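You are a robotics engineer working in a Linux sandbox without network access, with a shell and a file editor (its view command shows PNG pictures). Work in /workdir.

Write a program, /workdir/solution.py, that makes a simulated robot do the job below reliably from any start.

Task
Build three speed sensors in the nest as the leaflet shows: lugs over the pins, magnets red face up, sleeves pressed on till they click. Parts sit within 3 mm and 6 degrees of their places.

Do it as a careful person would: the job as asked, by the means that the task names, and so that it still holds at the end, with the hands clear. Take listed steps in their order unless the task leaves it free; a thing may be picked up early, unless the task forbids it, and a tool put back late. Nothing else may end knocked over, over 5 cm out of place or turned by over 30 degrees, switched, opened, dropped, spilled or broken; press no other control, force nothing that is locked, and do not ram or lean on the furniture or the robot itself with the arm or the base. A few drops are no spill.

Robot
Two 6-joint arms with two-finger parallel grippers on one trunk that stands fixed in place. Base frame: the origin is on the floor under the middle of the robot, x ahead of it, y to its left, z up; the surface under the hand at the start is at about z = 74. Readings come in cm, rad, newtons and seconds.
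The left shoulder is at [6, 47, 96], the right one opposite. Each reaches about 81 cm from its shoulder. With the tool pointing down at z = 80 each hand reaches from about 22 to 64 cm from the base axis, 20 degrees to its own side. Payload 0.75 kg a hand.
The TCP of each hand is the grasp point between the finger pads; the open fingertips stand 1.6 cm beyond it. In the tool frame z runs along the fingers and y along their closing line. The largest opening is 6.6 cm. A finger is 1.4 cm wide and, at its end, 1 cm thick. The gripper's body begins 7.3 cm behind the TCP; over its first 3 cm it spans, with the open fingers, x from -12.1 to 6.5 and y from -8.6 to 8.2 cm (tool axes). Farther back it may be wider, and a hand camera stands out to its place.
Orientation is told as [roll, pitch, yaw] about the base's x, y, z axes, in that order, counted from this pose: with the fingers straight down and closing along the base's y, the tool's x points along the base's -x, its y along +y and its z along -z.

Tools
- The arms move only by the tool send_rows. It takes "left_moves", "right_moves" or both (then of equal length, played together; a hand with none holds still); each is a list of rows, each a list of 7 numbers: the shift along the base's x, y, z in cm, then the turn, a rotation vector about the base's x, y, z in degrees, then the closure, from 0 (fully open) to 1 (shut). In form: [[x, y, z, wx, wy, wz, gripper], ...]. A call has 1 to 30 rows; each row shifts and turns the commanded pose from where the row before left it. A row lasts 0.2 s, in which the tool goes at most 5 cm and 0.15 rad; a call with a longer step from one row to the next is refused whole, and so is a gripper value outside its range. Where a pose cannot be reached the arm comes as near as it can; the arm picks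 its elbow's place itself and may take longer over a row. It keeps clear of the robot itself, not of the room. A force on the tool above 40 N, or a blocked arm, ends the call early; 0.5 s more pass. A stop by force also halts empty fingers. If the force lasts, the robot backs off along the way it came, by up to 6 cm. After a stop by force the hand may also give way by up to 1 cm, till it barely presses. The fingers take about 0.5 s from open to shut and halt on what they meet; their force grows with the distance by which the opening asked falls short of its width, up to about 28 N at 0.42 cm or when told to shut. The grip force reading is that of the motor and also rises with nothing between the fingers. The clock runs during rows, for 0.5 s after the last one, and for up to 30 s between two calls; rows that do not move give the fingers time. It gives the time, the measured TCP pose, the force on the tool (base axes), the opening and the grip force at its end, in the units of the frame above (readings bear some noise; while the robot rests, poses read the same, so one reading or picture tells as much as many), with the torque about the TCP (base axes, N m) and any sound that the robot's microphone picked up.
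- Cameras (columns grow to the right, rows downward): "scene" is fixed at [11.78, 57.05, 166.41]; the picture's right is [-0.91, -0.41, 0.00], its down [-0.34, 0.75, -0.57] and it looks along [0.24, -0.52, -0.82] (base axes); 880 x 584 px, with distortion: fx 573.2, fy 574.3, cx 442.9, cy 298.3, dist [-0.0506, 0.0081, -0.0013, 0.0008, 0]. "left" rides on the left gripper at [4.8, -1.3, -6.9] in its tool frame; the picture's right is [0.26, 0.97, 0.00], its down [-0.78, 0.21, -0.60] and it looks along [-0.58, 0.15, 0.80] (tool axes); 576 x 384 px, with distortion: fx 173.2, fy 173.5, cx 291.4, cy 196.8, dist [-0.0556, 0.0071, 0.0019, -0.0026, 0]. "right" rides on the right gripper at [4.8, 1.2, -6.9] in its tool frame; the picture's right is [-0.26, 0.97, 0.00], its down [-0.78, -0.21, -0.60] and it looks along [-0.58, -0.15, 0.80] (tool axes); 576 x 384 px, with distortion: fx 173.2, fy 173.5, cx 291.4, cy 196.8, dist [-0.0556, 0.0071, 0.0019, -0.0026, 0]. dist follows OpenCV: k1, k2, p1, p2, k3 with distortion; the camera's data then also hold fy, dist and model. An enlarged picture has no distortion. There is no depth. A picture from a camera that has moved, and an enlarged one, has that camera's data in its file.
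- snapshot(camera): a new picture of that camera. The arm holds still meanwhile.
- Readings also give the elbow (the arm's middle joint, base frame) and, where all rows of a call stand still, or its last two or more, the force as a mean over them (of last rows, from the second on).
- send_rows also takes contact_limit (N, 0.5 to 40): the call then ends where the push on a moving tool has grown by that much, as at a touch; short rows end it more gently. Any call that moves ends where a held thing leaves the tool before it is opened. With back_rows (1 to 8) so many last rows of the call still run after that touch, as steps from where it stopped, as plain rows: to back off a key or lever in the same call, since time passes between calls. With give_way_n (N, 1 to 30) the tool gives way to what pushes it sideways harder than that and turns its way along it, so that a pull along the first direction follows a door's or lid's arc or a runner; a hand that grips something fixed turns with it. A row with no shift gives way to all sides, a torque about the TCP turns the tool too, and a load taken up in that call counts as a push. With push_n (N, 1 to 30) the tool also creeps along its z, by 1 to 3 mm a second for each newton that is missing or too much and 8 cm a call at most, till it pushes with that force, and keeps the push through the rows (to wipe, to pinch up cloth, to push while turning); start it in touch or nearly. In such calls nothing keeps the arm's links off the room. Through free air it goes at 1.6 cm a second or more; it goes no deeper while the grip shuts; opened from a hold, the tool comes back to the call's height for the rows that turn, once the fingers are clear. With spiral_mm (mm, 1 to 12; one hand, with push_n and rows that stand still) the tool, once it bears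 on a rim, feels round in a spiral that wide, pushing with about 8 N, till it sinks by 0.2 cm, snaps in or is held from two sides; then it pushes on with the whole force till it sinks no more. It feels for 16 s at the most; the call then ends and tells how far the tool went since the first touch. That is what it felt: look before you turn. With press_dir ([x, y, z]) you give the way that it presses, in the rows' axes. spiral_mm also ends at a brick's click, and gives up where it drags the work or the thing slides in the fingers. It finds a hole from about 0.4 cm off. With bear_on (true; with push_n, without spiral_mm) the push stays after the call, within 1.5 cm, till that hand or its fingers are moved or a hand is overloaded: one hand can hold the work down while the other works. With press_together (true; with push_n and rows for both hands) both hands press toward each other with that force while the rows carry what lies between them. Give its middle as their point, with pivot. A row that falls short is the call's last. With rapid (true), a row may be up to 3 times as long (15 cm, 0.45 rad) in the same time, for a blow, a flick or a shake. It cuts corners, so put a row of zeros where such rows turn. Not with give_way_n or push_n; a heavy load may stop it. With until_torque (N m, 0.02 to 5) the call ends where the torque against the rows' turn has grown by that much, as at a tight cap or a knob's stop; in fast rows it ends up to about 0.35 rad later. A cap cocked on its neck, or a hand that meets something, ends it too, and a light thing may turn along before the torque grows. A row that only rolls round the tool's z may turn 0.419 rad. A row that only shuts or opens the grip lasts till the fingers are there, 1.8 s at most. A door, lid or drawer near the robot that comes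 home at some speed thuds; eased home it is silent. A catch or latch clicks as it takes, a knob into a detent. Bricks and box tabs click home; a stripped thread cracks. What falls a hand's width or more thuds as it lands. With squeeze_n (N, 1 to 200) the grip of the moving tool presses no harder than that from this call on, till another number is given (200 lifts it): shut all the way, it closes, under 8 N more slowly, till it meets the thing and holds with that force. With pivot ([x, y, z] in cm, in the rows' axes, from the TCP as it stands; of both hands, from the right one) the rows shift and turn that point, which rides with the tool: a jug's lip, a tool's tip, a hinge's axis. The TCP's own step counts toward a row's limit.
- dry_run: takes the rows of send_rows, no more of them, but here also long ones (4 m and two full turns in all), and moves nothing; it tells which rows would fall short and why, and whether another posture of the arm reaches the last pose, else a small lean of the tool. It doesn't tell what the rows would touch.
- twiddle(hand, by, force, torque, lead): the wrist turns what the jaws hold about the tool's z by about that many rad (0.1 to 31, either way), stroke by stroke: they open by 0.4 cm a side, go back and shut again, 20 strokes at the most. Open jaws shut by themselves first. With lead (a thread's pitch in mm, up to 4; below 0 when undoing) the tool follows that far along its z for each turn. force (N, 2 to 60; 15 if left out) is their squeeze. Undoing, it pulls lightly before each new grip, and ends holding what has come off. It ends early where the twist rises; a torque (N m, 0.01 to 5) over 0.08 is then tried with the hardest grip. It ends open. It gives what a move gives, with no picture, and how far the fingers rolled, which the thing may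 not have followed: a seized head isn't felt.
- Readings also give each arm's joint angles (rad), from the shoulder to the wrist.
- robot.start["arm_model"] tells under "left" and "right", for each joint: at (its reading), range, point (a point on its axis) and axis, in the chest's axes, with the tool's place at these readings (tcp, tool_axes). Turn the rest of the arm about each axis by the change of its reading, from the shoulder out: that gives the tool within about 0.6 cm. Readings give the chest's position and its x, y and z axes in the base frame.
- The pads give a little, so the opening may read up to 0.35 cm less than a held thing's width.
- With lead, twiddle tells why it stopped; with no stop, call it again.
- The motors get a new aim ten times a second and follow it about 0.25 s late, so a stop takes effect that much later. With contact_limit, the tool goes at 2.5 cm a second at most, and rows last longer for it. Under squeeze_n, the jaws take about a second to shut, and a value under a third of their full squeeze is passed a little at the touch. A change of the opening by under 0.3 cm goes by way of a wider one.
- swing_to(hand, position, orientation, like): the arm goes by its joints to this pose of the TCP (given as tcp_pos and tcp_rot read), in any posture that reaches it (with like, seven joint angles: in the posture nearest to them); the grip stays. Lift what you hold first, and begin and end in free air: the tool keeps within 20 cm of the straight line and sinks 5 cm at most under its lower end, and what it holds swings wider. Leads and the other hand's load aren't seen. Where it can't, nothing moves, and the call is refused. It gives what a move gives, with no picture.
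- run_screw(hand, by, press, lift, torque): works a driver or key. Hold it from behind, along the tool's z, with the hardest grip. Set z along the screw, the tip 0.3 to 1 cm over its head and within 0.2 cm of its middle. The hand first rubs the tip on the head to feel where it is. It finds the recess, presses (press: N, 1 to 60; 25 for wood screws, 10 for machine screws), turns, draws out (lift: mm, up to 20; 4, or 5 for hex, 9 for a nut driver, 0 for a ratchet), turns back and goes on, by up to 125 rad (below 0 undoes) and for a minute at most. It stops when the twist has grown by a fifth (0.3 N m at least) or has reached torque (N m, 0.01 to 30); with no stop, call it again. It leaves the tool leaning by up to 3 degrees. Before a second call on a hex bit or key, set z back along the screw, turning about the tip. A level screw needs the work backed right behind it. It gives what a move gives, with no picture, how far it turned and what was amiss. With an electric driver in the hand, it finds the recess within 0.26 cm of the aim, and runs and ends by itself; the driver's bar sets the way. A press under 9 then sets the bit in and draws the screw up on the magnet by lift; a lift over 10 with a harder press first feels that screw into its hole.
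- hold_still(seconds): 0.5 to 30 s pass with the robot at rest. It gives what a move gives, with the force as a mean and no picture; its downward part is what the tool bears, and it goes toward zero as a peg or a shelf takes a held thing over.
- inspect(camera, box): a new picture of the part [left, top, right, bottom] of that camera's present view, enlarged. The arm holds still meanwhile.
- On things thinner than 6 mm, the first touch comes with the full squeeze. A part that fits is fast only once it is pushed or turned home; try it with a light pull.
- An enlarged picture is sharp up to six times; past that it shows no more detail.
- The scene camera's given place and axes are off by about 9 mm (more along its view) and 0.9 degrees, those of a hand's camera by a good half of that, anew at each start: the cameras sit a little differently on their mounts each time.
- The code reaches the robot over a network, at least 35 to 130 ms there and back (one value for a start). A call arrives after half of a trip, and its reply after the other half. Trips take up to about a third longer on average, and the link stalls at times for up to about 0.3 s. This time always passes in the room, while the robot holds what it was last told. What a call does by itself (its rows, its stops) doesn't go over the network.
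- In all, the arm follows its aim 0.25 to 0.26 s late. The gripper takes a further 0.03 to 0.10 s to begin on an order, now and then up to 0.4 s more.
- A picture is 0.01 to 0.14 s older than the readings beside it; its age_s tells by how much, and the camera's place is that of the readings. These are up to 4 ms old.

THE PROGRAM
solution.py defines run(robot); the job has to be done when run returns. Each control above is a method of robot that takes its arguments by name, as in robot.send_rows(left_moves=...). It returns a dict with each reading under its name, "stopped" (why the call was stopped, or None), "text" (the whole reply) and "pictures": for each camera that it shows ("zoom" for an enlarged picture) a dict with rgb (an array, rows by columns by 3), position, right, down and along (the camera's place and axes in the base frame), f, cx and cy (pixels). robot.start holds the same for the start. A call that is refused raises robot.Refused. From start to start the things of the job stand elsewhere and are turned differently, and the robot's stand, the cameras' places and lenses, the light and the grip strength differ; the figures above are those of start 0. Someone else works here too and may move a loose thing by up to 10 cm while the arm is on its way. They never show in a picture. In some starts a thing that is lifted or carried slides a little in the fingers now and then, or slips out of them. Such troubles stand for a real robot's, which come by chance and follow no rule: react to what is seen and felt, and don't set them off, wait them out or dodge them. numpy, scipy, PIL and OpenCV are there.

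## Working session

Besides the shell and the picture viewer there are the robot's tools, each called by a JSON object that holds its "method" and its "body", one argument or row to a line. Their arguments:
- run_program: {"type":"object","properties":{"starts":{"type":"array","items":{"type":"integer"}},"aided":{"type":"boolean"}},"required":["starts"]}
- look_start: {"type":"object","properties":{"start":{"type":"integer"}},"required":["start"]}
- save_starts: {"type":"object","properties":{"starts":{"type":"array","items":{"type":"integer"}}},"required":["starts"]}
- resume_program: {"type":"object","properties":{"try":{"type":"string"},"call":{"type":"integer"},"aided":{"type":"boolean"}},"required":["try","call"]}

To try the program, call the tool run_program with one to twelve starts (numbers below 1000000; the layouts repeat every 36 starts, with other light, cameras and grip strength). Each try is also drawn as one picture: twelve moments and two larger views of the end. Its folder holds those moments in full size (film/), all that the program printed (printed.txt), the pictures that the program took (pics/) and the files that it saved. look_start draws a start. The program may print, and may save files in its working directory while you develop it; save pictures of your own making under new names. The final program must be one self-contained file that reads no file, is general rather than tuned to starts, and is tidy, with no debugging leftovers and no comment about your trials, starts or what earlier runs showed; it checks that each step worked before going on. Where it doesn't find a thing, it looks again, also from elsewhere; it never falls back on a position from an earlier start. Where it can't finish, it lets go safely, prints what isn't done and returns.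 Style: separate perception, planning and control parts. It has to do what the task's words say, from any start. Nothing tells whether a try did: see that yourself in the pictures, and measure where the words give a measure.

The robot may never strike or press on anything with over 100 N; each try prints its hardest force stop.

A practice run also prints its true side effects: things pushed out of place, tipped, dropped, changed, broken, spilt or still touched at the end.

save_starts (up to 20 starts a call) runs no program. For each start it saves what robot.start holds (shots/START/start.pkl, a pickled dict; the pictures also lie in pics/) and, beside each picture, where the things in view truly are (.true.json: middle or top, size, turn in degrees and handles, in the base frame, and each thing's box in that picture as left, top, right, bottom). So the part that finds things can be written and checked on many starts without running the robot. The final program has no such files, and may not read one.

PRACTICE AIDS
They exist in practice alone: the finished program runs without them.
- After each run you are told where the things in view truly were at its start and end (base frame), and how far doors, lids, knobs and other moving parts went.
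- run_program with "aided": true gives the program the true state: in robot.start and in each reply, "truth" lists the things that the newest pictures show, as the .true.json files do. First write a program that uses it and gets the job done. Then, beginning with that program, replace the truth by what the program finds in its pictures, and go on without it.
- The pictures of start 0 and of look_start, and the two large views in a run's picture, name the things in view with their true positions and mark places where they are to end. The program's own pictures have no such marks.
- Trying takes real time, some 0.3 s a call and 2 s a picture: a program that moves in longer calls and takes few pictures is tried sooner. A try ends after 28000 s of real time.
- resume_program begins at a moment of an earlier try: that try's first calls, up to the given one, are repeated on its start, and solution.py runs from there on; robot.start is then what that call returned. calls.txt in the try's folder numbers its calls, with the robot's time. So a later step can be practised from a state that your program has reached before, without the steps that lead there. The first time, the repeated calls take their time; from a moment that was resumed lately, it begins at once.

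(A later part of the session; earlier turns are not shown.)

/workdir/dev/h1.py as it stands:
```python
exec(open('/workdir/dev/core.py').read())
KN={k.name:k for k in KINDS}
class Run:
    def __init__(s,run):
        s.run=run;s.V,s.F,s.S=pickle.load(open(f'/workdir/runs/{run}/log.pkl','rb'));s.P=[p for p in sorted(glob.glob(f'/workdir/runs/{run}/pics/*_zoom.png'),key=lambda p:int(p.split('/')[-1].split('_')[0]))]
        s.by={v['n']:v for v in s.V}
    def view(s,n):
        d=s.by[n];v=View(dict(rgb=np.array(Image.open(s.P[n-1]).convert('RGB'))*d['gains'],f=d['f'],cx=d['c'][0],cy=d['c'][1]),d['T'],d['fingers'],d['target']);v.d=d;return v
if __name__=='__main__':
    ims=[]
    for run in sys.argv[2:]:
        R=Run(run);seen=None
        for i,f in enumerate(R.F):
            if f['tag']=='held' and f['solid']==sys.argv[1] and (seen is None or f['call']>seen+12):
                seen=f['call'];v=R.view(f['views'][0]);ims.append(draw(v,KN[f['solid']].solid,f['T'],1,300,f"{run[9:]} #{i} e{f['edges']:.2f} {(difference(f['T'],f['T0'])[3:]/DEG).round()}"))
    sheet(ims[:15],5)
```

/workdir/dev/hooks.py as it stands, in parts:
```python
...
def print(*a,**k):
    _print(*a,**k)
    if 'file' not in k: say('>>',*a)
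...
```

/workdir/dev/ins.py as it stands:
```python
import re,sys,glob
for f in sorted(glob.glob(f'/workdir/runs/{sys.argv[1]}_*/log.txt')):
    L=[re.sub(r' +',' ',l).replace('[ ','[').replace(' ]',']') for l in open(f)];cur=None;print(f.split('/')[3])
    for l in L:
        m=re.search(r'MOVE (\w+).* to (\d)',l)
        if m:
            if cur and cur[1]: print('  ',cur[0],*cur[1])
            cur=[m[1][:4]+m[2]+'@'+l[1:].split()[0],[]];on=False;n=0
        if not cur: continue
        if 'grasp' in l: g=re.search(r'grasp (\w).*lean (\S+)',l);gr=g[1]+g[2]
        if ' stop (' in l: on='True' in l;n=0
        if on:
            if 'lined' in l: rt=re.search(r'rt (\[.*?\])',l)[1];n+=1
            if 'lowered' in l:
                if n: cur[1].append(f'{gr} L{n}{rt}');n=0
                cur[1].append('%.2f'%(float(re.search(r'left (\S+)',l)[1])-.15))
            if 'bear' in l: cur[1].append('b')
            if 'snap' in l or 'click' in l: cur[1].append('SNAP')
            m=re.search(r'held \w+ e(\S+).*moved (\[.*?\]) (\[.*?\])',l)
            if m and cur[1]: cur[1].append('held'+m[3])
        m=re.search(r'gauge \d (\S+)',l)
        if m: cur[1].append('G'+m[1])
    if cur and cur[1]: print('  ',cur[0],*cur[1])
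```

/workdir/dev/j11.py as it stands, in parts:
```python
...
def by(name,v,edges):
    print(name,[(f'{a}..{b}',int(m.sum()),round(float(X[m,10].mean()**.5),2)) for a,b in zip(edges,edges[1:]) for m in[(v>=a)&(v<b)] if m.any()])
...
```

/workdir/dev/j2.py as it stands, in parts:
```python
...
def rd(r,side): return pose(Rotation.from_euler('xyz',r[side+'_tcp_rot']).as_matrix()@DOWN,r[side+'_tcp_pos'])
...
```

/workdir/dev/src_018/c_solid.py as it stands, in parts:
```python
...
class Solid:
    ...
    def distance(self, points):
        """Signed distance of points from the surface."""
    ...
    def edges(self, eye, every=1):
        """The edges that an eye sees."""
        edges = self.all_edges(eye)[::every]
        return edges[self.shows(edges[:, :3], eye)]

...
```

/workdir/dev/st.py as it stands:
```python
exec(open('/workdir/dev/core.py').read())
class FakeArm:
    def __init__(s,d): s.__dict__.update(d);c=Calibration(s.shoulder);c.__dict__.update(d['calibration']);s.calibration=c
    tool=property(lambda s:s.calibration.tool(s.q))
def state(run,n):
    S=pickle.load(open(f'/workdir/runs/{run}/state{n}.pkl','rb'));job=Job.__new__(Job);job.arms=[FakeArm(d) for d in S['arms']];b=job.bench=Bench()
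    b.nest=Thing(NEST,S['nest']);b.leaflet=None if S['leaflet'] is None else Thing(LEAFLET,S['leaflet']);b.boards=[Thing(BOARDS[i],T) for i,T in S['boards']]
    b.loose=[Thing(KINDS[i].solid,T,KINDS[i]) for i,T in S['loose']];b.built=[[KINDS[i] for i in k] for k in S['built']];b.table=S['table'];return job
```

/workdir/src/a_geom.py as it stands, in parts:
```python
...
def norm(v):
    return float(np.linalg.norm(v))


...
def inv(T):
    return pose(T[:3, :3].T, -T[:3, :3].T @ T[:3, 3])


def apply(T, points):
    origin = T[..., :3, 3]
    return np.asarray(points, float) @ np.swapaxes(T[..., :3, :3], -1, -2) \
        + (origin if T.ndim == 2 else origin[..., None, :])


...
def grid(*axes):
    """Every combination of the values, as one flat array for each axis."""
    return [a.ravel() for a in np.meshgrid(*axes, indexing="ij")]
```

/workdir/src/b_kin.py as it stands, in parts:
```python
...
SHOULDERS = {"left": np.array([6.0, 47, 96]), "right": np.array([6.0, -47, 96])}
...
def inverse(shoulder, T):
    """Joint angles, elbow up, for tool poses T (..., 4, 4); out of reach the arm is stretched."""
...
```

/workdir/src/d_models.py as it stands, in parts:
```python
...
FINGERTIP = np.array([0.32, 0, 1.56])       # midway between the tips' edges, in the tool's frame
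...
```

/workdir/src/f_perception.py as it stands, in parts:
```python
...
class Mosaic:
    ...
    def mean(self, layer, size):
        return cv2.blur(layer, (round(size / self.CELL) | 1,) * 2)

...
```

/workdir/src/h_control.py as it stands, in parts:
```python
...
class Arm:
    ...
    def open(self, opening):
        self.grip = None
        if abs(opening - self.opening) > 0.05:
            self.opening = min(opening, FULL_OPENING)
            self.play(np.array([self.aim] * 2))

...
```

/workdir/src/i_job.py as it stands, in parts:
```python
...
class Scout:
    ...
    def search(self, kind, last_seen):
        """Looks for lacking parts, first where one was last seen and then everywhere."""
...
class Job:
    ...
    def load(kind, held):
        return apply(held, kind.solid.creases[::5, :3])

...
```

View /tmp/m.png

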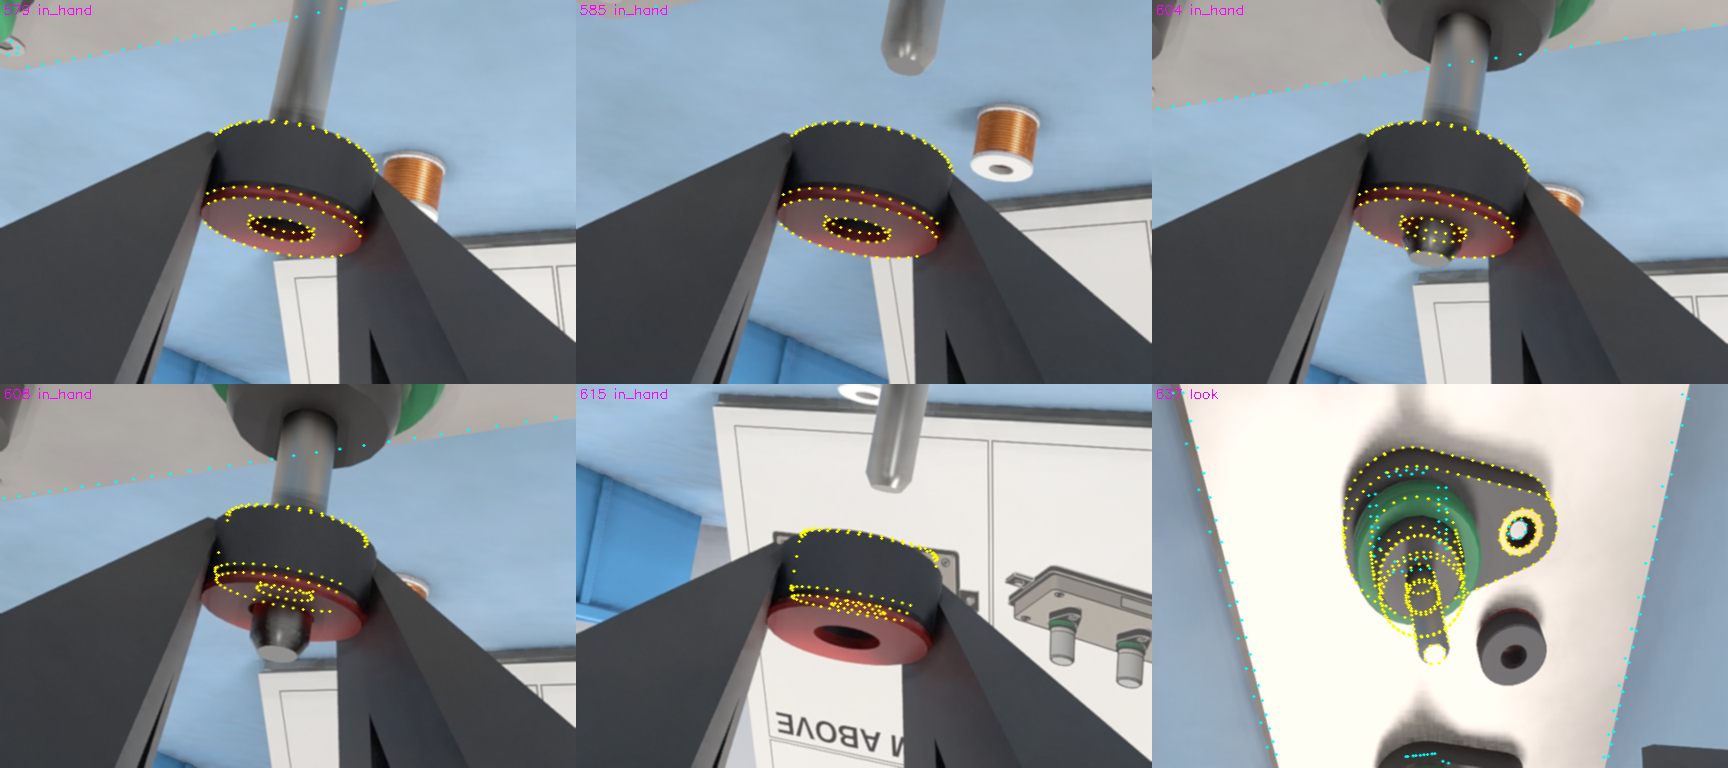

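```bash
cd /workdir && ./lg 026_start15 535 547 "STATE\|identify" 200 | grep grasp; n=$(grep "not look" runs/026_start3/log.txt | head -1 | sed 's/^\[\([0-9]*\).*/\1/'); ./lg 026_start3 $((n-22)) $((n+50)) "STATE\|identify" 200
```

```text
536 grasp left cost 4.0 d 1.7 lean 38 az -255 q [-0.66 0.77 1.61 0.39 1.33 -2.7]
806 !! None ['heard: snap']
806 lowered: left 0.09 rt [1.1 -0.4] turn [0.2 -0.3 0.] Fz 6.5 [0. -0.2] [0.7 -0.2] [1.1 -0.2]
810 #129 fit_station head e0.94 c0.79 n111 moved [-0.1 -0.03 0.01] [0.09 0.01 -0.09]
810 #130 top sleeve e0.87 c1.00 n188 moved [0.03 0.03 -0.03] [0.04 -0.1 -0.]
810 gauge 1 -0.03
810 MOVE sleeve [29.9 -23.03 75.18] tilt 90.0 yaw 2 to 2 stops 1
810 grasp right cost 3.6 d 2.46 lean 38 az 3 q [1.13 0.41 2.45 -1.67 0.57 2.67]
812 #131 confirm sleeve e0.90 c1.00 n178 moved [0.03 0.04 0.] [0. -0.07 0.07]
812 #132 recheck other e0.79 c1.00 n14 moved [-0.07 0.01 -0.] [-0. -0. -0.02]
812 grasp right cost 3.6 d 2.46 lean 38 az 3 q [1.13 0.41 2.45 -1.68 0.57 2.67]
816 #133 confirm sleeve e0.88 c1.00 n366 moved [-0.01 -0.01 0.02] [0. -0.01 -0.]
822 lined: left 0.01 rt [0.2 0.5] turn [-0.1 0.2 -0.3] Fz 3.4 [0.8 -0.1] [0.3 0.9] [-0.9 -0.9] [-0.7 -0.3] [-0. 0.2]
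823 closed 2.3 22.2
825 #134 held sleeve e0.87 c1.00 n165 moved [0.03 -0.06 0.08] [0. -0.07 -0.04]
825 stop ('[46.53 4.3 78.2] tilt 0.0 yaw 15', True)
828 #135 fit_station head e0.31 c0.08 n147 moved [-0.05 0.13 -0.12] [0.05 -0.01 -2.44]
828 >> Setback: sensor 3 does not look as it should
828 stop ('[35.54 12.89 75.23] tilt 90.0 yaw -60', False)
831 #136 held sleeve e0.88 c1.00 n165 moved [-0. -0. 0.] [0. -0. -0.1]
837 lined: left 0.07 rt [0.5 1.] turn [0.1 -0.2 0.1] Fz 3.6 [-0.1 0.4] [-0.5 -0.6] [0.2 -0.3] [-0.3 -0.4] [-0.1 -0.1]
840 lowered: left 0.47 rt [-0.1 -0.1] turn [0.2 -0.5 0.1] Fz 11.6 [0.5 1.] z74.97 z74.97
845 #137 fit_station head e0.83 c0.64 n153 moved [-0.12 0.04 0.01] [0.13 0.01 0.04]
845 #138 top coil e0.70 c0.99 n185 moved [-0. 0. -0.04] [0.08 -0.17 -0.]
845 gauge 2 -0.04
845 MOVE sleeve [34.01 11.99 75.3] tilt 90.5 yaw 11 to 2 stops 1
845 grasp right cost 3.4 d 2.46 lean 46 az 30 q [1.29 1.01 1.15 -1.03 0.61 1.53]
847 #139 confirm sleeve e0.38 c1.00 n186 moved [0.72 -1.12 0.12] [0.38 -0.68 -0.57]
847 #140 recheck other e0.69 c1.00 n16 moved [-0.15 0.02 -0.] [0. -0. -0.05]
847 grasp right cost 3.6 d 2.46 lean 39 az 30 q [1.25 0.99 1.12 -0.77 0.64 1.27]
851 #141 confirm sleeve e0.85 c1.00 n375 moved [0.2 -0.31 -0.14] [-0.51 1. -2.26]
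857 lined: left -0.08 rt [-1.1 0.4] turn [-0.5 -0.1 -0.2] Fz 4.3 [0.8 -0.5] [0.4 -0.8] [0.8 -0.6] [-0.1 0.2] [0.4 0.5]
858 closed 2.36 22.7
860 #142 held sleeve e0.83 c1.00 n180 moved [-0.1 -0.02 0.09] [-0.13 0.26 -0.16]
860 stop ('[46.53 4.3 78.2] tilt 0.0 yaw 15', True)
863 #143 fit_station head e0.16 c0.13 n149 moved [0.27 0.33 -0.01] [0.04 0. 0.2]
863 >> Setback: sensor 3 does not look as it should
863 stop ('[35.54 12.89 75.23] tilt 90.0 yaw -60', False)
866 #144 held sleeve e0.90 c1.00 n180 moved [-0. -0. 0.] [0.02 -0.03 0.08]
871 lined: left 0.09 rt [-0.9 1.1] turn [-0.4 0.2 -0.2] Fz 2.7 [-0.2 -0.8] [-0.4 -0.5] [-0.1 -0.1] [-0.2 0.1]
874 lowered: left 0.53 rt [0.7 -0.3] turn [-0.1 -0.3 0.4] Fz 11.6 [-0.9 1.1] z74.65 z74.65
```

```bash
cd /workdir && python3 dev/pv.py 026_start3 828 863; cat src/c_solid.py | sed -n 40,114p; sed -n 1,94p src/e_vision.py
```

```text
def block(hx, hy, low, high, corner=0.0, centre=(0, 0)):
    return (*centre, hx, hy, corner, low, high, -1e3)


class Solid:
    """A rigid thing in its own frame.

    creases: edges fixed on it; walls: (radius, low, high, x) of cylinders, whose outline moves
    with the eye; bodies: tubes and blocks; marks: points on it, by colour; skin: how deep an
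    edge may lie in the bodies and still show.
    """
    SIGHT_STEPS = np.cumsum(np.linspace(0.06, 0.5, 20))

    def __init__(self, creases, bodies, walls=(), marks=None, skin=0.03):
        self.creases, self.walls, self.skin = np.vstack(creases), walls, skin
        self.bodies = np.array(bodies, np.float32)
        self.marks = {name: np.vstack(points)[:, :3] for name, points in (marks or {}).items()}
        low = (self.bodies[:, [0, 1, 5]] - self.bodies[:, [2, 3, 5]] * [1, 1, 0]).min(0)
        high = (self.bodies[:, [0, 1, 6]] + self.bodies[:, [2, 3, 6]] * [1, 1, 0]).max(0)
        self.middle, self.half = (low + high) / 2, (high - low) / 2
        self.radius = float(np.linalg.norm(self.creases[:, :3] - self.middle, axis=1).max())

    def distance(self, points):
        """Signed distance of points from the surface."""
        cx, cy, hx, hy, corner, low, high, bore = self.bodies.T
        p = np.asarray(points, np.float32)[..., None]
        x, y, z = p[..., 0, :] - cx, p[..., 1, :] - cy, p[..., 2, :]
        a, b = np.abs(x) - (hx - corner), np.abs(y) - (hy - corner)
        side = np.sqrt(np.maximum(a, 0) ** 2 + np.maximum(b, 0) ** 2) + np.minimum(np.maximum(a, b), 0)
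        side, end = np.maximum(side - corner, bore - np.sqrt(x * x + y * y)), np.maximum(low - z, z - high)
        outside = np.sqrt(np.maximum(side, 0) ** 2 + np.maximum(end, 0) ** 2)
        return (outside + np.minimum(np.maximum(side, end), 0)).min(-1)

    def shows(self, points, eye):
        rays = points[:, None] + unit(eye - points)[:, None] * self.SIGHT_STEPS[:, None]
        return self.distance(rays).min(1) > -self.skin

    def all_edges(self, eye):
        edges = [self.creases]
        for radius, low, high, x in self.walls:
            sight = eye[:2] - [x, 0]
            spread = np.arccos(min(radius / (norm(sight) + 1e-9), 1))
            for side in (1, -1):
                foot = x * EX + radius * direction(heading(sight) + side * spread)
                edges.append(line(foot + low * UP, foot + high * UP, max(3, round(6 * (high - low)))))
        return np.vstack(edges)

    def edges(self, eye, every=1):
        """The edges that an eye sees."""
        edges = self.all_edges(eye)[::every]
        return edges[self.shows(edges[:, :3], eye)]

    def behind(self, other, height):
        """The same solid, partly hidden by another one that stands at `height` on its axis."""
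        both = copy.copy(self)
        both.bodies = np.vstack([self.bodies, other.bodies + np.float32([0, 0, 0, 0, 0, height, height, 0])])
        return both

    def surface(self):
        """Points all over a small solid, or all over the top of a large one."""
        step, grids = 0.12, []
        for cx, cy, hx, hy, _, low, high, _ in self.bodies:
            spans = [(cx - hx, cx + hx), (cy - hy, cy + hy), (low if self.radius < 6 else high, high)]
            axes = [np.linspace(a, b, int(np.ceil((b - a) / step)) + 1) for a, b in spans]
            grids.append(np.stack(np.meshgrid(*axes), -1).reshape(-1, 3))
        points = np.vstack(grids)
        return points[np.abs(self.distance(points) + step / 2) < step * 0.7]

    def resting(self, R, place, floor):
        """The pose with axes R whose middle is over `place` and whose lowest point is at `floor`."""
        T = pose(R, np.r_[place[:2], 0] - R @ self.middle)
        return shifted(T, (floor - apply(T, self.creases[:, :3])[:, 2].min()) * UP)


# ======================================================================================
# PERCEPTION: pictures and the fitting of shapes to them
# ======================================================================================

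def ramp(x, zero, one):
    return np.clip((x - zero) / (one - zero), 0, 1)


def colour_shares(rgb, bright):
    """How well pixels match each named colour, from 0 to 1; `bright` is the picture's level."""
    r, g, b = np.moveaxis(np.log(rgb + 8), -1, 0)
    warm, yellow, level = r - g, g - b, rgb.max(-1) / bright
    blue = ramp(b - r, 0.06, 0.2)
    plain = ramp(np.abs(warm) + np.abs(yellow), 0.6, 0.4)
    return {"red": ramp(warm, 0.4, 0.65) * ramp(yellow, 0.45, 0.3),
            "copper": ramp(warm, 0.3, 0.45) * ramp(yellow, 0.3, 0.45),
            "green": ramp(warm, -0.3, -0.5) * ramp(yellow, 0.1, 0.3),
            "brass": ramp(warm, 0.45, 0.35) * ramp(warm, -0.15, -0.05) * ramp(yellow, 0.25, 0.45),
            "dark": ramp(level, 0.62, 0.45) * ramp(b - r, 0.36, 0.22) * plain,
            "pale": ramp(level, 0.45, 0.6) * (1 - blue) * plain,
            "blue": blue * ramp(yellow, 0.05, -0.02)}


def sample(image, u, cubic=False):
    """Values of an image at pixel places u (rows x columns x 2)."""
    return cv2.remap(image, u.astype(np.float32), None, cv2.INTER_CUBIC if cubic else cv2.INTER_LINEAR,
                     borderMode=cv2.BORDER_REPLICATE)


class View:
    """An enlarged picture, with the camera's pose T and the fingers that stand in its way."""

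    def __init__(self, picture, T, fingers=(), target=None):
        self.image = cv2.GaussianBlur(np.asarray(picture["rgb"], np.float32), (0, 0), 0.7)
        self.bright = float(np.percentile(self.image[::8, ::8].max(-1), 70)) + 1
        self.f, self.centre = picture["f"], np.array([picture["cx"], picture["cy"]])
        self.size = np.array(self.image.shape[1::-1])
        self.T, self.fingers, self.target = T, fingers, target

    @property
    def eye(self):
        return self.T[:3, 3]

    def local(self, points):
        return (points - self.eye) @ self.T[:3, :3]

    def pixels(self, local):
        return self.f * local[..., :2] / np.maximum(local[..., 2:], 0.3) + self.centre

    def scale(self, point):
        """Pixels per cm at a point."""
        return self.f / max(self.local(point)[2], 1.0)

    def sees(self, local):
        """Which points, in the camera's frame, lie in the picture and not behind a finger."""
        u = self.pixels(local)
        return (u > 3).all(-1) & (u < self.size - 4).all(-1) & (local[..., 2] > 1) \
            & ~behind_hulls(local, self.fingers)

    def find_edges(self, u, normal, reach):
        """Distance along the normals to the likeliest edge near each pixel, and its contrast."""
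        steps = np.arange(-reach - 1.5, reach + 1.6, 0.5)
        across = u[:, None] + normal[:, None] * steps[:, None]
        along = normal[:, None, ::-1] * [1, -1]
        profile = sum(sample(self.image, across + k * along, True) for k in (-1, 0, 1)) / 3
        slope = np.linalg.norm(profile[:, 2:] - profile[:, :-2], axis=2)
        peak = (slope[:, 1:-1] >= slope[:, 2:]) & (slope[:, 1:-1] > slope[:, :-2])
        gain = 200 / (profile.mean((1, 2)) + 70)
        merit = peak * np.minimum(slope[:, 1:-1] * gain[:, None], 20)
        merit *= np.exp(-0.5 * (steps[2:-2] / (0.6 * reach)) ** 2)
        best, rows = merit.argmax(1), np.arange(len(u))
        a, b, c = (slope[rows, best + k] for k in range(3))
        place = steps[best + 2] + 0.25 * np.clip((a - c) / (a - 2 * b + c - 1e-6), -1, 1)
        return place, b * gain * (merit.max(1) > 0)

    def match(self, solid, T, drift, reach):
        """Gaps between the solid's edges and the picture's: gap, weight, and the gap's derivatives."""
        edges = solid.edges(apply(inv(T), self.eye))
        points = apply(T, edges[:, :3])
        keep = self.sees(self.local(points))
        if keep.sum() < 4:
            return np.zeros(0), np.zeros(0), np.zeros((0, 6)), np.zeros((0, 2))
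        points, tangents = points[keep], edges[keep, 3:] @ T[:3, :3].T
        local = self.local(points)
        u = self.pixels(local)
        normal = unit(self.pixels(self.local(points + 0.01 * tangents)) - u)[:, ::-1] * [-1, 1]
        gap, contrast = self.find_edges(u + drift, normal, reach)
        pull = np.c_[normal, -(normal * local[:, :2]).sum(1) / local[:, 2]] * self.f / local[:, 2:]
        pull = pull @ self.T[:3, :3].T
        lever = points - apply(T, solid.middle)
        return gap, ramp(contrast, 2, 10), np.c_[pull, np.cross(lever, pull)], normal
```

View /tmp/m.png

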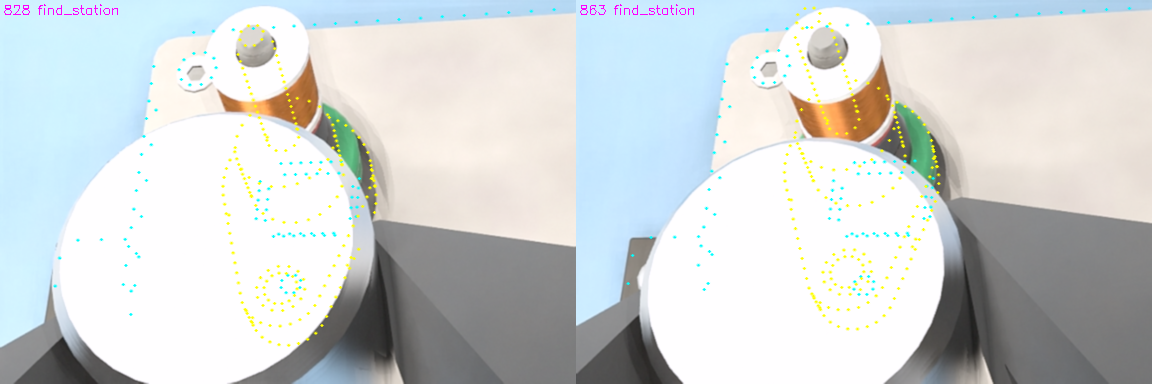

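```bash
cd /workdir && export OMP_NUM_THREADS=1 && cat > dev/h6.py <<'EOF'
exec(open('/workdir/dev/h1.py').read().split("if __name__")[0])
def pads(width):
    x,d=grid(np.linspace(-.2,.85,4),np.linspace(0,1.2,5));one=np.c_[x,width/2+.099*d,FINGERTIP[2]-d];return one,one*[1,-1,1]
rows=[]
for run in sorted(glob.glob('/workdir/runs/02[26]_start*')):
    R=Run(run.split('/')[-1])
    for i,f in enumerate(R.F):
        if f['tag']=='held':
            d=R.by[f['views'][0]];held=d['mount']@inv(d['T'])@f['T'];k=KN[f['solid']]
            g=[k.solid.distance(apply(inv(held),p)).min() for p in pads(d['width'])]
            rows.append((max(g),min(g),f['edges'],f['colour'],R.run,i,k.name,f['call']))
A=np.array([r[:4] for r in rows]);print(len(A));print(np.percentile(A,[0,1,5,50,95,99,100],axis=0))
for r in rows:
    if r[0]>.12 or r[2]<.55: print(np.array(r[:4]).round(2),*r[4:])
EOF
python3 dev/h6.py; cat dev/j11.py
```

```text
483
[[-0.094 -0.206  0.373  0.36 ]
 [-0.082 -0.115  0.499  0.531]
 [-0.074 -0.093  0.622  0.666]
 [-0.042 -0.061  0.796  0.997]
 [ 0.019 -0.     0.89   1.   ]
 [ 0.674  0.579  0.927  1.   ]
 [ 1.163  0.909  0.954  1.   ]]
[-0.02 -0.02  0.37  0.92] 022_start12 71 ring 531
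[0.95 0.58 0.68 1.  ] 022_start15 28 head 240
[0.98 0.76 0.46 0.8 ] 022_start15 29 head 242
[0.66 0.45 0.5  0.63] 026_start15 93 magnet 608
[1.16 0.91 0.5  1.  ] 026_start15 94 magnet 609
[1.08 0.84 0.5  0.96] 026_start15 96 magnet 615
[0.66 0.59 0.5  1.  ] 026_start15 125 magnet 772
[0.73 0.64 0.44 0.93] 026_start15 126 magnet 774
[-0.05 -0.06  0.53  0.79] 026_start2 111 magnet 630
[-0.02 -0.05  0.55  0.86] 026_start7 101 magnet 662
exec(open('/workdir/dev/j2.py').read().split("if __name__")[0])
import re
X=[]
for f in sorted(sum([glob.glob(f'/workdir/runs/{a}_start*/log.txt') for a in sys.argv[1:]],[])):
    S={n:(kw,r) for n,kw,r in pickle.load(open(f[:-3]+'pkl','rb'))[2]}
    for l in open(f):
        if 'lined:' in l:
            n=int(l[1:].split()[0]);kw,r=S[n];side='left' if 'left_moves' in kw else 'right';q=inverse(SHOULDERS[side],rd(r,side))
            end=[float(x) for x in re.search(r'rt \[(.*?)\]',l).group(1).split()]
            tr=np.array([[float(x) for x in m.split()] for m in re.findall(r'\[([^\]]*)\]',l.split('Fz')[1])]+[end])
            if len(tr)>3: X.append((*q,side=='left',kw[side+'_moves'][0][6]>.99,n,tr[0,0],np.mean(tr[3:,0]**2),end[0]**2,f.split('start')[1].split('/')[0]))
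X=np.array(X,float)
def by(name,v,edges):
    print(name,[(f'{a}..{b}',int(m.sum()),round(float(X[m,10].mean()**.5),2)) for a,b in zip(edges,edges[1:]) for m in[(v>=a)&(v<b)] if m.any()])
by('q2',X[:,2],[.5,.9,1,1.1,1.3,1.6,2,3]);by('q4',X[:,4],[0,.6,.8,1,1.2,2.2]);by('|q3|',abs(X[:,3]),[0,.05,.15,.3,.5,2]);by('left',X[:,6],[0,.5,2]);by('held',X[:,7],[0,.5,2]);by('call',X[:,8],[0,300,500,700,2000]);by('start',X[:,12],[0,1,3,5.5,7,13,16]);by('first',abs(X[:,9]),[0,.5,1,2,9])
```

```bash
cd /workdir && export OMP_NUM_THREADS=1 && cat > dev/j14.py <<'EOF'
exec(open('/workdir/dev/j2.py').read().split("if __name__")[0])
import re
X=[]
for f in sorted(sum([glob.glob(f'/workdir/runs/{a}_start*/log.txt') for a in sys.argv[1:]],[])):
    S={n:(kw,r) for n,kw,r in pickle.load(open(f[:-3]+'pkl','rb'))[2]}
    for l in open(f):
        if 'lined:' in l:
            n=int(l[1:].split()[0]);kw,r=S[n];side='left' if 'left_moves' in kw else 'right';q=inverse(SHOULDERS[side],rd(r,side))
            end=[float(x) for x in re.search(r'rt \[(.*?)\]',l).group(1).split()];left=float(l.split('left ')[1].split()[0])
            tr=np.array([[float(x) for x in m.split()] for m in re.findall(r'\[([^\]]*)\]',l.split('Fz')[1])]+[end])
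            if len(tr)>2: X.append((*q,left,len(tr),np.mean(tr[2:,0]**2),np.mean(tr[2:,1]**2),norm(end)))
X=np.array(X,float)
def by(name,v,edges):
    for a,b in zip(edges,edges[1:]):
        m=(v>=a)&(v<b)
        if m.any(): print(name,a,b,'n',m.sum(),'r',X[m,8].mean().__pow__(.5).round(2),'t',X[m,9].mean().__pow__(.5).round(2),'steps',X[m,7].mean().round(1),'miss>1.2',(X[m,10]>1.2).mean().round(2),'short',(X[m,6]>.25).mean().round(2))
by('q2',X[:,2],[0,.5,.6,.7,.8,.9,1,1.2,1.6,2,3]);by('q1',X[:,1],[0,.6,.8,1,1.1,1.3]);by('q4',X[:,4],[0,.4,.6,.8,1,1.2,2.2])
EOF
python3 dev/j14.py 026; python3 dev/ins.py 026 | tail -30 | cut -c1-200
```

```text
q2 0.5 0.6 n 2 r 0.55 t 0.64 steps 6.5 miss>1.2 0.0 short 0.5
q2 0.6 0.7 n 2 r 0.82 t 0.72 steps 8.5 miss>1.2 0.5 short 0.5
q2 0.7 0.8 n 16 r 1.1 t 0.45 steps 7.7 miss>1.2 0.44 short 0.12
q2 0.8 0.9 n 26 r 0.9 t 0.52 steps 6.4 miss>1.2 0.35 short 0.12
q2 0.9 1 n 43 r 0.73 t 0.45 steps 5.9 miss>1.2 0.16 short 0.05
q2 1 1.2 n 66 r 0.64 t 0.57 steps 5.7 miss>1.2 0.18 short 0.0
q2 1.2 1.6 n 53 r 0.59 t 0.52 steps 6.0 miss>1.2 0.09 short 0.0
q2 1.6 2 n 66 r 0.71 t 0.54 steps 5.4 miss>1.2 0.3 short 0.48
q2 2 3 n 16 r 0.59 t 0.45 steps 5.9 miss>1.2 0.0 short 0.0
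q1 0 0.6 n 25 r 0.58 t 0.42 steps 5.8 miss>1.2 0.0 short 0.0
q1 0.6 0.8 n 108 r 0.66 t 0.57 steps 5.6 miss>1.2 0.27 short 0.3
q1 0.8 1 n 112 r 0.69 t 0.46 steps 6.1 miss>1.2 0.13 short 0.03
q1 1 1.1 n 38 r 1.0 t 0.58 steps 6.3 miss>1.2 0.42 short 0.11
q1 1.1 1.3 n 7 r 0.6 t 0.65 steps 7.6 miss>1.2 0.14 short 0.29
q4 0.4 0.6 n 33 r 0.58 t 0.64 steps 5.7 miss>1.2 0.21 short 0.0
q4 0.6 0.8 n 63 r 0.69 t 0.62 steps 5.9 miss>1.2 0.19 short 0.03
q4 0.8 1 n 59 r 0.67 t 0.47 steps 5.9 miss>1.2 0.12 short 0.08
q4 1 1.2 n 71 r 0.76 t 0.49 steps 5.6 miss>1.2 0.3 short 0.45
q4 1.2 2.2 n 64 r 0.8 t 0.42 steps 6.5 miss>1.2 0.22 short 0.03
   head0@441 r-6 L1[0.1 0.] -0.01 G0.01
   ring0@478 r-0 L3[-0.8 0.2] 1.21 b held[-3.14 3.18 0.02] 0.04 G-0.01
   ring2@527 l7 L1[0. -0.1] 0.71 b held[0.2 0.17 -0.] 0.25 b held[-0.06 -0.03 -0.] -0.05 G-0.04
   ring1@573 r-5 L1[0.7 0.4] 1.33 held[-1.58 2.02 0.01] held[-0.05 -0.04 0.] r-5 L1[0.3 0.7] 0.00 G0.04
   magn2@625 l8 L1[-0.4 0.3] 2.23 b held[0. 0.32 -0.] 1.05 b held[0.05 -0.53 0.] 0.39 b held[-0.51 0.22 -0.01] 0.01 G0.02
   magn0@675 r22 L1[0.4 -0.] -0.02 G0.04
   magn1@716 l22 L1[-0.3 0.4] -0.07 G0.02
   coil0@755 r-0 L1[-0.5 0.4] -0.07 G-0.03
   coil1@793 r15 L1[-0.3 -0.4] -0.12 G-0.02
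   coil2@831 l22 L1[0.1 0.2] -0.07 G-0.04
   slee0@869 SNAP r0 L1[-0. -0.2] -0.05 G-0.04
   slee1@911 SNAP r15 L1[-0.3 0.] -0.01 G-0.04
   slee2@954 SNAP l23 L1[-0.5 0.] -0.07 G-0.05 G-0.05 G-0.05 G-0.05
026_start9
   head1@321 l23 L3[-0.3 0.2] 1.24 held[2.97 1.41 0.5] held[0.19 0.21 0.04] l23 L1[0.4 0.2] -0.01 G0.02
   head2@385 l7 L2[-0.7 -0.1] 1.14 b held[-0.06 0.07 -0.05] held[0.05 0.01 0.] held[-0.02 -0.01 0.02] l7 L2[0.1 0.4] 1.55 b held[0.11 0.09 0.04] held[-0.05 0.02 0.04] held[-0.06 -0.05 -0.08] l7 L3[-0.
   head2@573 l15 L1[0.6 -0.] -0.03 G-0.01
   head0@759 r0 L1[0.3 0.3] -0.02 G-0.03
   ring0@797 r0 L1[-0.6 0.1] 0.00 G0.03
   ring1@833 r15 L1[-0.2 0.3] -0.04 G-0.02
   ring2@869 r30 L1[-0.9 -0.5] 1.38 held[-0.12 0.22 0.] held[-1.84 -0.52 -0.01] r30 L1[-0.2 -0.2] -0.02 G-0.05
   magn2@926 l7 L1[0.4 0.2] 2.52 held[4.95 4.81 -0.03] held[0.25 0.22 0.] l7 L1[-0.4 -0.2] -0.06 G0.0
   magn0@982 r22 L1[0. -0.2] -0.05 G-0.01
   magn1@1022 l22 L1[-1.1 -0.2] 2.10 b held[0.08 0.05 -0.] 0.89 b held[-0.01 -0.04 -0.] 0.14 b held[-0.24 -0.11 0.] G0.04
   coil0@1207 r0 L2[0.7 -0.1] -0.03 G-0.03
   coil1@1249 r15 L1[-0.4 1.] -0.05 G0.01
   coil2@1286 r30 L1[0.6 0.3] -0.03 G-0.03
   slee0@1324 r7 L1[0.1 0.3] 2.90 held[-0.01 -0.32 -0.] held[0.02 -0.02 -0.] SNAP r7 L1[-0.4 0.9] -0.05 G-0.02
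   slee1@1378 r30 L1[-0.7 -0.5] 2.93 held[-0.02 0.01 -0.] held[0.01 -0.02 -0.] r30 L1[-0.4 0.7] 0.53 b SNAP held[1.82 -0.94 0.01] 0.06 G-0.01
   slee2@1435 r38 L4[0.2 1.] 3.22 held[-0.11 0.33 -0.] held[0.01 0.02 0.] r38 L3[0.8 -0.1] 1.30 b held[5.51 -3.25 0.04] held[-0. -0.01 -0.] b SNAP b G-0.01 G-0.02 G-0.01 G-0.01
```

```bash
cd /workdir && ./lg 026_start9 370 600 "STATE\|identify\|recheck\|grasp" 170 | awk 'NR<48'; echo; n=$(grep "was stopped" runs/026_start7/log.txt | head -1 | sed 's/^\[\([0-9]*\).*/\1/'); ./lg 026_start7 $((n-14)) $((n+30)) "STATE\|identify" 200
```

```text
373 lined: left -0.05 rt [0.4 0.2] turn [-0.2 -0.2 0.1] Fz 3.8 [-1.4 -2.2] [-1.4 3.1] [-0.9 -0.1] [0.3 -0.6] [-0.2 1.2]
379 lowered: left 0.14 rt [0.2 0.3] turn [-0.5 -0.4 0.4] Fz 8.3 [0.4 0.2] z76.29 z75.89 z75.58 z75.21 z74.98
385 #66 fit_station head e0.87 c0.97 n219 moved [0.06 -0.03 0.02] [-0.06 -0.08 0.29]
385 gauge 1 0.02
385 MOVE head [52.59 12.71 77.27] tilt 0.0 yaw 176 to 2 stops 1
387 #67 confirm head e0.91 c0.90 n216 moved [0.05 0.03 0.05] [-0.04 -0.15 0.02]
391 #70 confirm head e0.90 c0.88 n428 moved [-0.02 -0. -0.03] [-0.07 -0.14 0.02]
399 lined: left 0.57 rt [0.5 0.2] turn [-0.2 -0.3 -0.] Fz 4.0 [0.3 -1.1] [0.9 0.1] [1.6 0.2] [1.1 0.1] [0.5 0.1] [0.9 -0.] [0.5 0.1]
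407 lined: left -0.00 rt [1.4 0.6] turn [-0.3 -0.6 0.] Fz 1.0 [1. -0.3] [-0.9 -0.4] [1.1 1.1] [-1.2 0.4] [-0.7 -0.1] [1. -0.2] [1.9 1.2]
414 lined: left 0.09 rt [1.5 0.] turn [-0.3 -0.6 0.1] Fz 2.6 [-2.5 -0.4] [-1.1 -0.4] [0.4 0.7] [-0.2 0.4] [0.5 0.5] [1.7 -0.9]
424 lined: left 0.10 rt [2.2 -0.2] turn [-0.3 -0.7 0.] Fz 4.0 [0.6 1.2] [0.6 -0.3] [0.5 -0.3] [1.7 -0.4] [0.9 0.5] [0.9 0.1] [-1.3 -0.1] [-0.2 -0.3] [0.3 -0.4]
425 closed 1.73 22.3
427 #71 held head e0.86 c0.93 n162 moved [0.04 0.01 -0.01] [-0.09 -0.32 -0.09]
427 stop ('[47.1 4.32 76.5] tilt 0.0 yaw -0', True)
430 #72 find_station nest e0.80 c1.00 n130 moved [0. -0.03 -0.03] [-0.03 0.04 -0.07]
431 #73 held head e0.85 c0.93 n162 moved [0. 0. 0.] [0.03 0.02 -0.03]
439 lined: left 0.18 rt [2.1 0.4] turn [-0.7 -0.4 -0.1] Fz -1.2 [-1.4 0.5] [-0.4 0.2] [-1.3 -0.6] [-0.8 0.2] [1.5 -0.2] [0.8 -0.5] [1.8 0.8]
448 lined: left -0.01 rt [-0.7 -0.1] turn [-0.3 -0.2 -0.2] Fz -1.8 [-0.8 -1.8] [0.3 1.1] [0.1 0.6] [1.1 0.3] [1.3 0.2] [-0.3 0.4] [-0.7 0.4] [-0.5 -0.4]
451 lowered: left 1.29 rt [-0.3 0.7] turn [-0.6 -0.6 -0.] Fz -0.5 [-0.7 -0.1] [2.1 0.1] z76.09
452 bear 3 [47.02 4.47 78.66] [19.5, -19.1, -2.6]
454 #74 held head e0.80 c0.93 n162 moved [-0. 0. 0.] [-0.06 0.07 -0.05]
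455 #75 held head e0.78 c0.93 n162 moved [-0. -0. -0.] [0.05 0.01 0.]
456 stop ('[47.1 4.32 76.5] tilt 0.0 yaw -0', True)
458 #76 find_station nest e0.81 c1.00 n131 moved [0.01 -0.01 0.] [-0.01 0.08 -0.08]
459 #77 held head e0.83 c0.93 n162 moved [-0. -0. -0.] [-0.02 -0.01 0.02]
465 lined: left 1.01 rt [3.2 -0.1] turn [-0.7 -0.6 -0.2] Fz 0.5 [-0.9 0.7] [-0.2 -0.5] [-0.9 -0.3] [-0. -0.3] [1.3 -0.3]
474 lined: left -0.20 rt [0.1 0.4] turn [-0.3 -0.2 -0.3] Fz 0.7 [0.7 -1.6] [1.1 0.1] [-0.9 0.3] [-0.8 0.2] [-0.6 0.2] [-0.4 0.7] [0. -0.1] [1.4 -0.4]
475 lowered: left 1.70 rt [0.6 -0.2] turn [-0.4 -0.3 -0.2] Fz 0.3 [0.1 0.4]
476 bear 3 [47.14 4.27 79.24] [-7.6, 7.9, -0.1]
478 #78 held head e0.83 c0.93 n162 moved [-0. -0. -0.] [0.11 0.09 0.04]
479 #79 held head e0.81 c0.93 n162 moved [0. 0. 0.] [-0.05 0.02 0.04]
480 stop ('[47.1 4.32 76.5] tilt 0.0 yaw -0', True)
482 #80 find_station nest e0.83 c1.00 n152 moved [-0.02 -0.03 -0.03] [-0.05 0.05 -0.04]
483 #81 held head e0.84 c0.93 n162 moved [0. -0. -0.] [-0.06 -0.05 -0.08]
494 lined: left 0.02 rt [1.2 0.3] turn [-0.8 -0.8 -0.] Fz 4.0 [3.3 0.4] [1.1 -0.3] [0.8 -0.4] [0. -0.4] [0.5 -0.4] [-1.9 -0.2] [0.5 0.3] [1. 0.1] [0.5 0.3] [1.7 0.3]
499 lined: left 0.02 rt [-1.1 0.6] turn [-0. 0.1 -0.1] Fz 1.5 [-0.8 -0.2] [-0.2 -0.3] [1.2 -0.2] [0.3 0.5]
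506 lined: left -0.25 rt [-0.5 -0.2] turn [-0.2 -0.2 -0.1] Fz -1.0 [-2. -0.4] [-1. -1.3] [-0.6 0.3] [1.7 0.5] [2.8 0.3] [1.5 0.6]
509 lowered: left 1.30 rt [0.1 0.3] turn [-0.5 -0.6 -0.] Fz 2.3 [-0.5 -0.2] [-0.1 -0.3] z76.12
510 bear 3 [47.04 4.48 78.61] [14.6, -14.9, -0.8]
512 #82 held head e0.81 c0.93 n162 moved [-0. 0. 0.] [-0.04 0.04 -0.02]
513 #83 held head e0.83 c0.93 n162 moved [0. 0. 0.] [-0.06 -0.01 -0.05]
514 stop ('[47.1 4.32 76.5] tilt 0.0 yaw -0', True)
516 #84 find_station nest e0.80 c1.00 n130 moved [0.01 -0.05 -0.03] [-0.02 0.08 -0.06]
517 #85 held head e0.83 c0.93 n162 moved [-0. -0. -0.01] [0.09 0.01 0.08]
525 lined: left 0.10 rt [0.9 0.1] turn [-0.5 -0.4 -0.1] Fz -0.1 [-0.7 1.1] [-1.3 0.1] [-1.3 0.1] [0.6 -0.3] [1.4 -0.1] [1.1 0.1] [1.1 -0.1]
529 lowered: left 1.18 rt [-0.3 1.4] turn [-0.7 -0.7 -0.1] Fz 2.3 [0.9 0.1] [-0.4 0.1] z76.19 z76.00
530 bear 3 [47.08 4.49 78.44] [12.1, -11.2, 0.3]

320 #42 find_station nest e0.81 c1.00 n118 moved [-0.03 0.01 -0.01] [-0.06 -0. 0.11]
321 #43 held head e0.88 c1.00 n202 moved [-0. 0. -0.] [-0.01 0.1 -0.11]
327 lined: left -0.38 rt [-0.7 0.4] turn [0.2 0.3 0.2] Fz 3.1 [-0.9 0.] [-0.8 -0.1] [0.8 0.1] [1.2 0.1] [-0.6 0.2]
328 lowered: left 1.53 rt [0.1 0.6] turn [-0.2 0.1 0.2] Fz 4.0 [-0.7 0.4]
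329 bear 3 [46.95 -10.29 79.1] [-9.6, 12.4, 3.5]
331 #44 held head e0.85 c1.00 n195 moved [0.02 -0.04 -0.05] [-4.73 -3.87 1.05]
332 #45 held head e0.81 c1.00 n197 moved [-0. 0. -0.] [-0.1 -0.15 0.07]
333 !! stopped in row 7 (left hand): the force on the tool passed its limit at 40 N (the readings are from after the stop); the commanded pose is now the measured one []
333 >> Setback: the left arm was stopped: stopped in row 7 (left hand): the force on the tool passed its limit at 40 N (the readings are from after the stop); the commanded pose is now the measured on
334 stop ('[33.71 -4.59 75.5] tilt 0.0 yaw 30', False)
336 #46 held head e0.79 c1.00 n179 moved [0.63 -0.15 -1.] [2.43 3.35 -0.73]
343 lined: left -0.06 rt [0.1 -0.9] turn [-0.3 -0.5 -0.3] Fz 6.7 [-0.1 1.2] [-0.5 -0.4] [0.7 -0.4] [0.8 -0.5] [-0.2 0.5] [-0.5 -0.3]
345 lowered: left 0.69 rt [1.9 0.] turn [-0.9 -0.7 -0.5] Fz 9.5 [0.1 -0.9] [1.1 -0.2]
347 MOVE head [33.07 -5.19 77.5] tilt 1.1 yaw 30 to 0 stops 1
347 grasp right cost 0.1 d 1.88 lean -0 az 60 q [1. 0.76 1.34 -0.02 1.05 -0.03]
350 #47 confirm head e0.32 c0.69 n227 moved [1.08 0.73 -0.] [-0.43 1.26 4.54]
350 >> Setback: a head is not where it was seen
```

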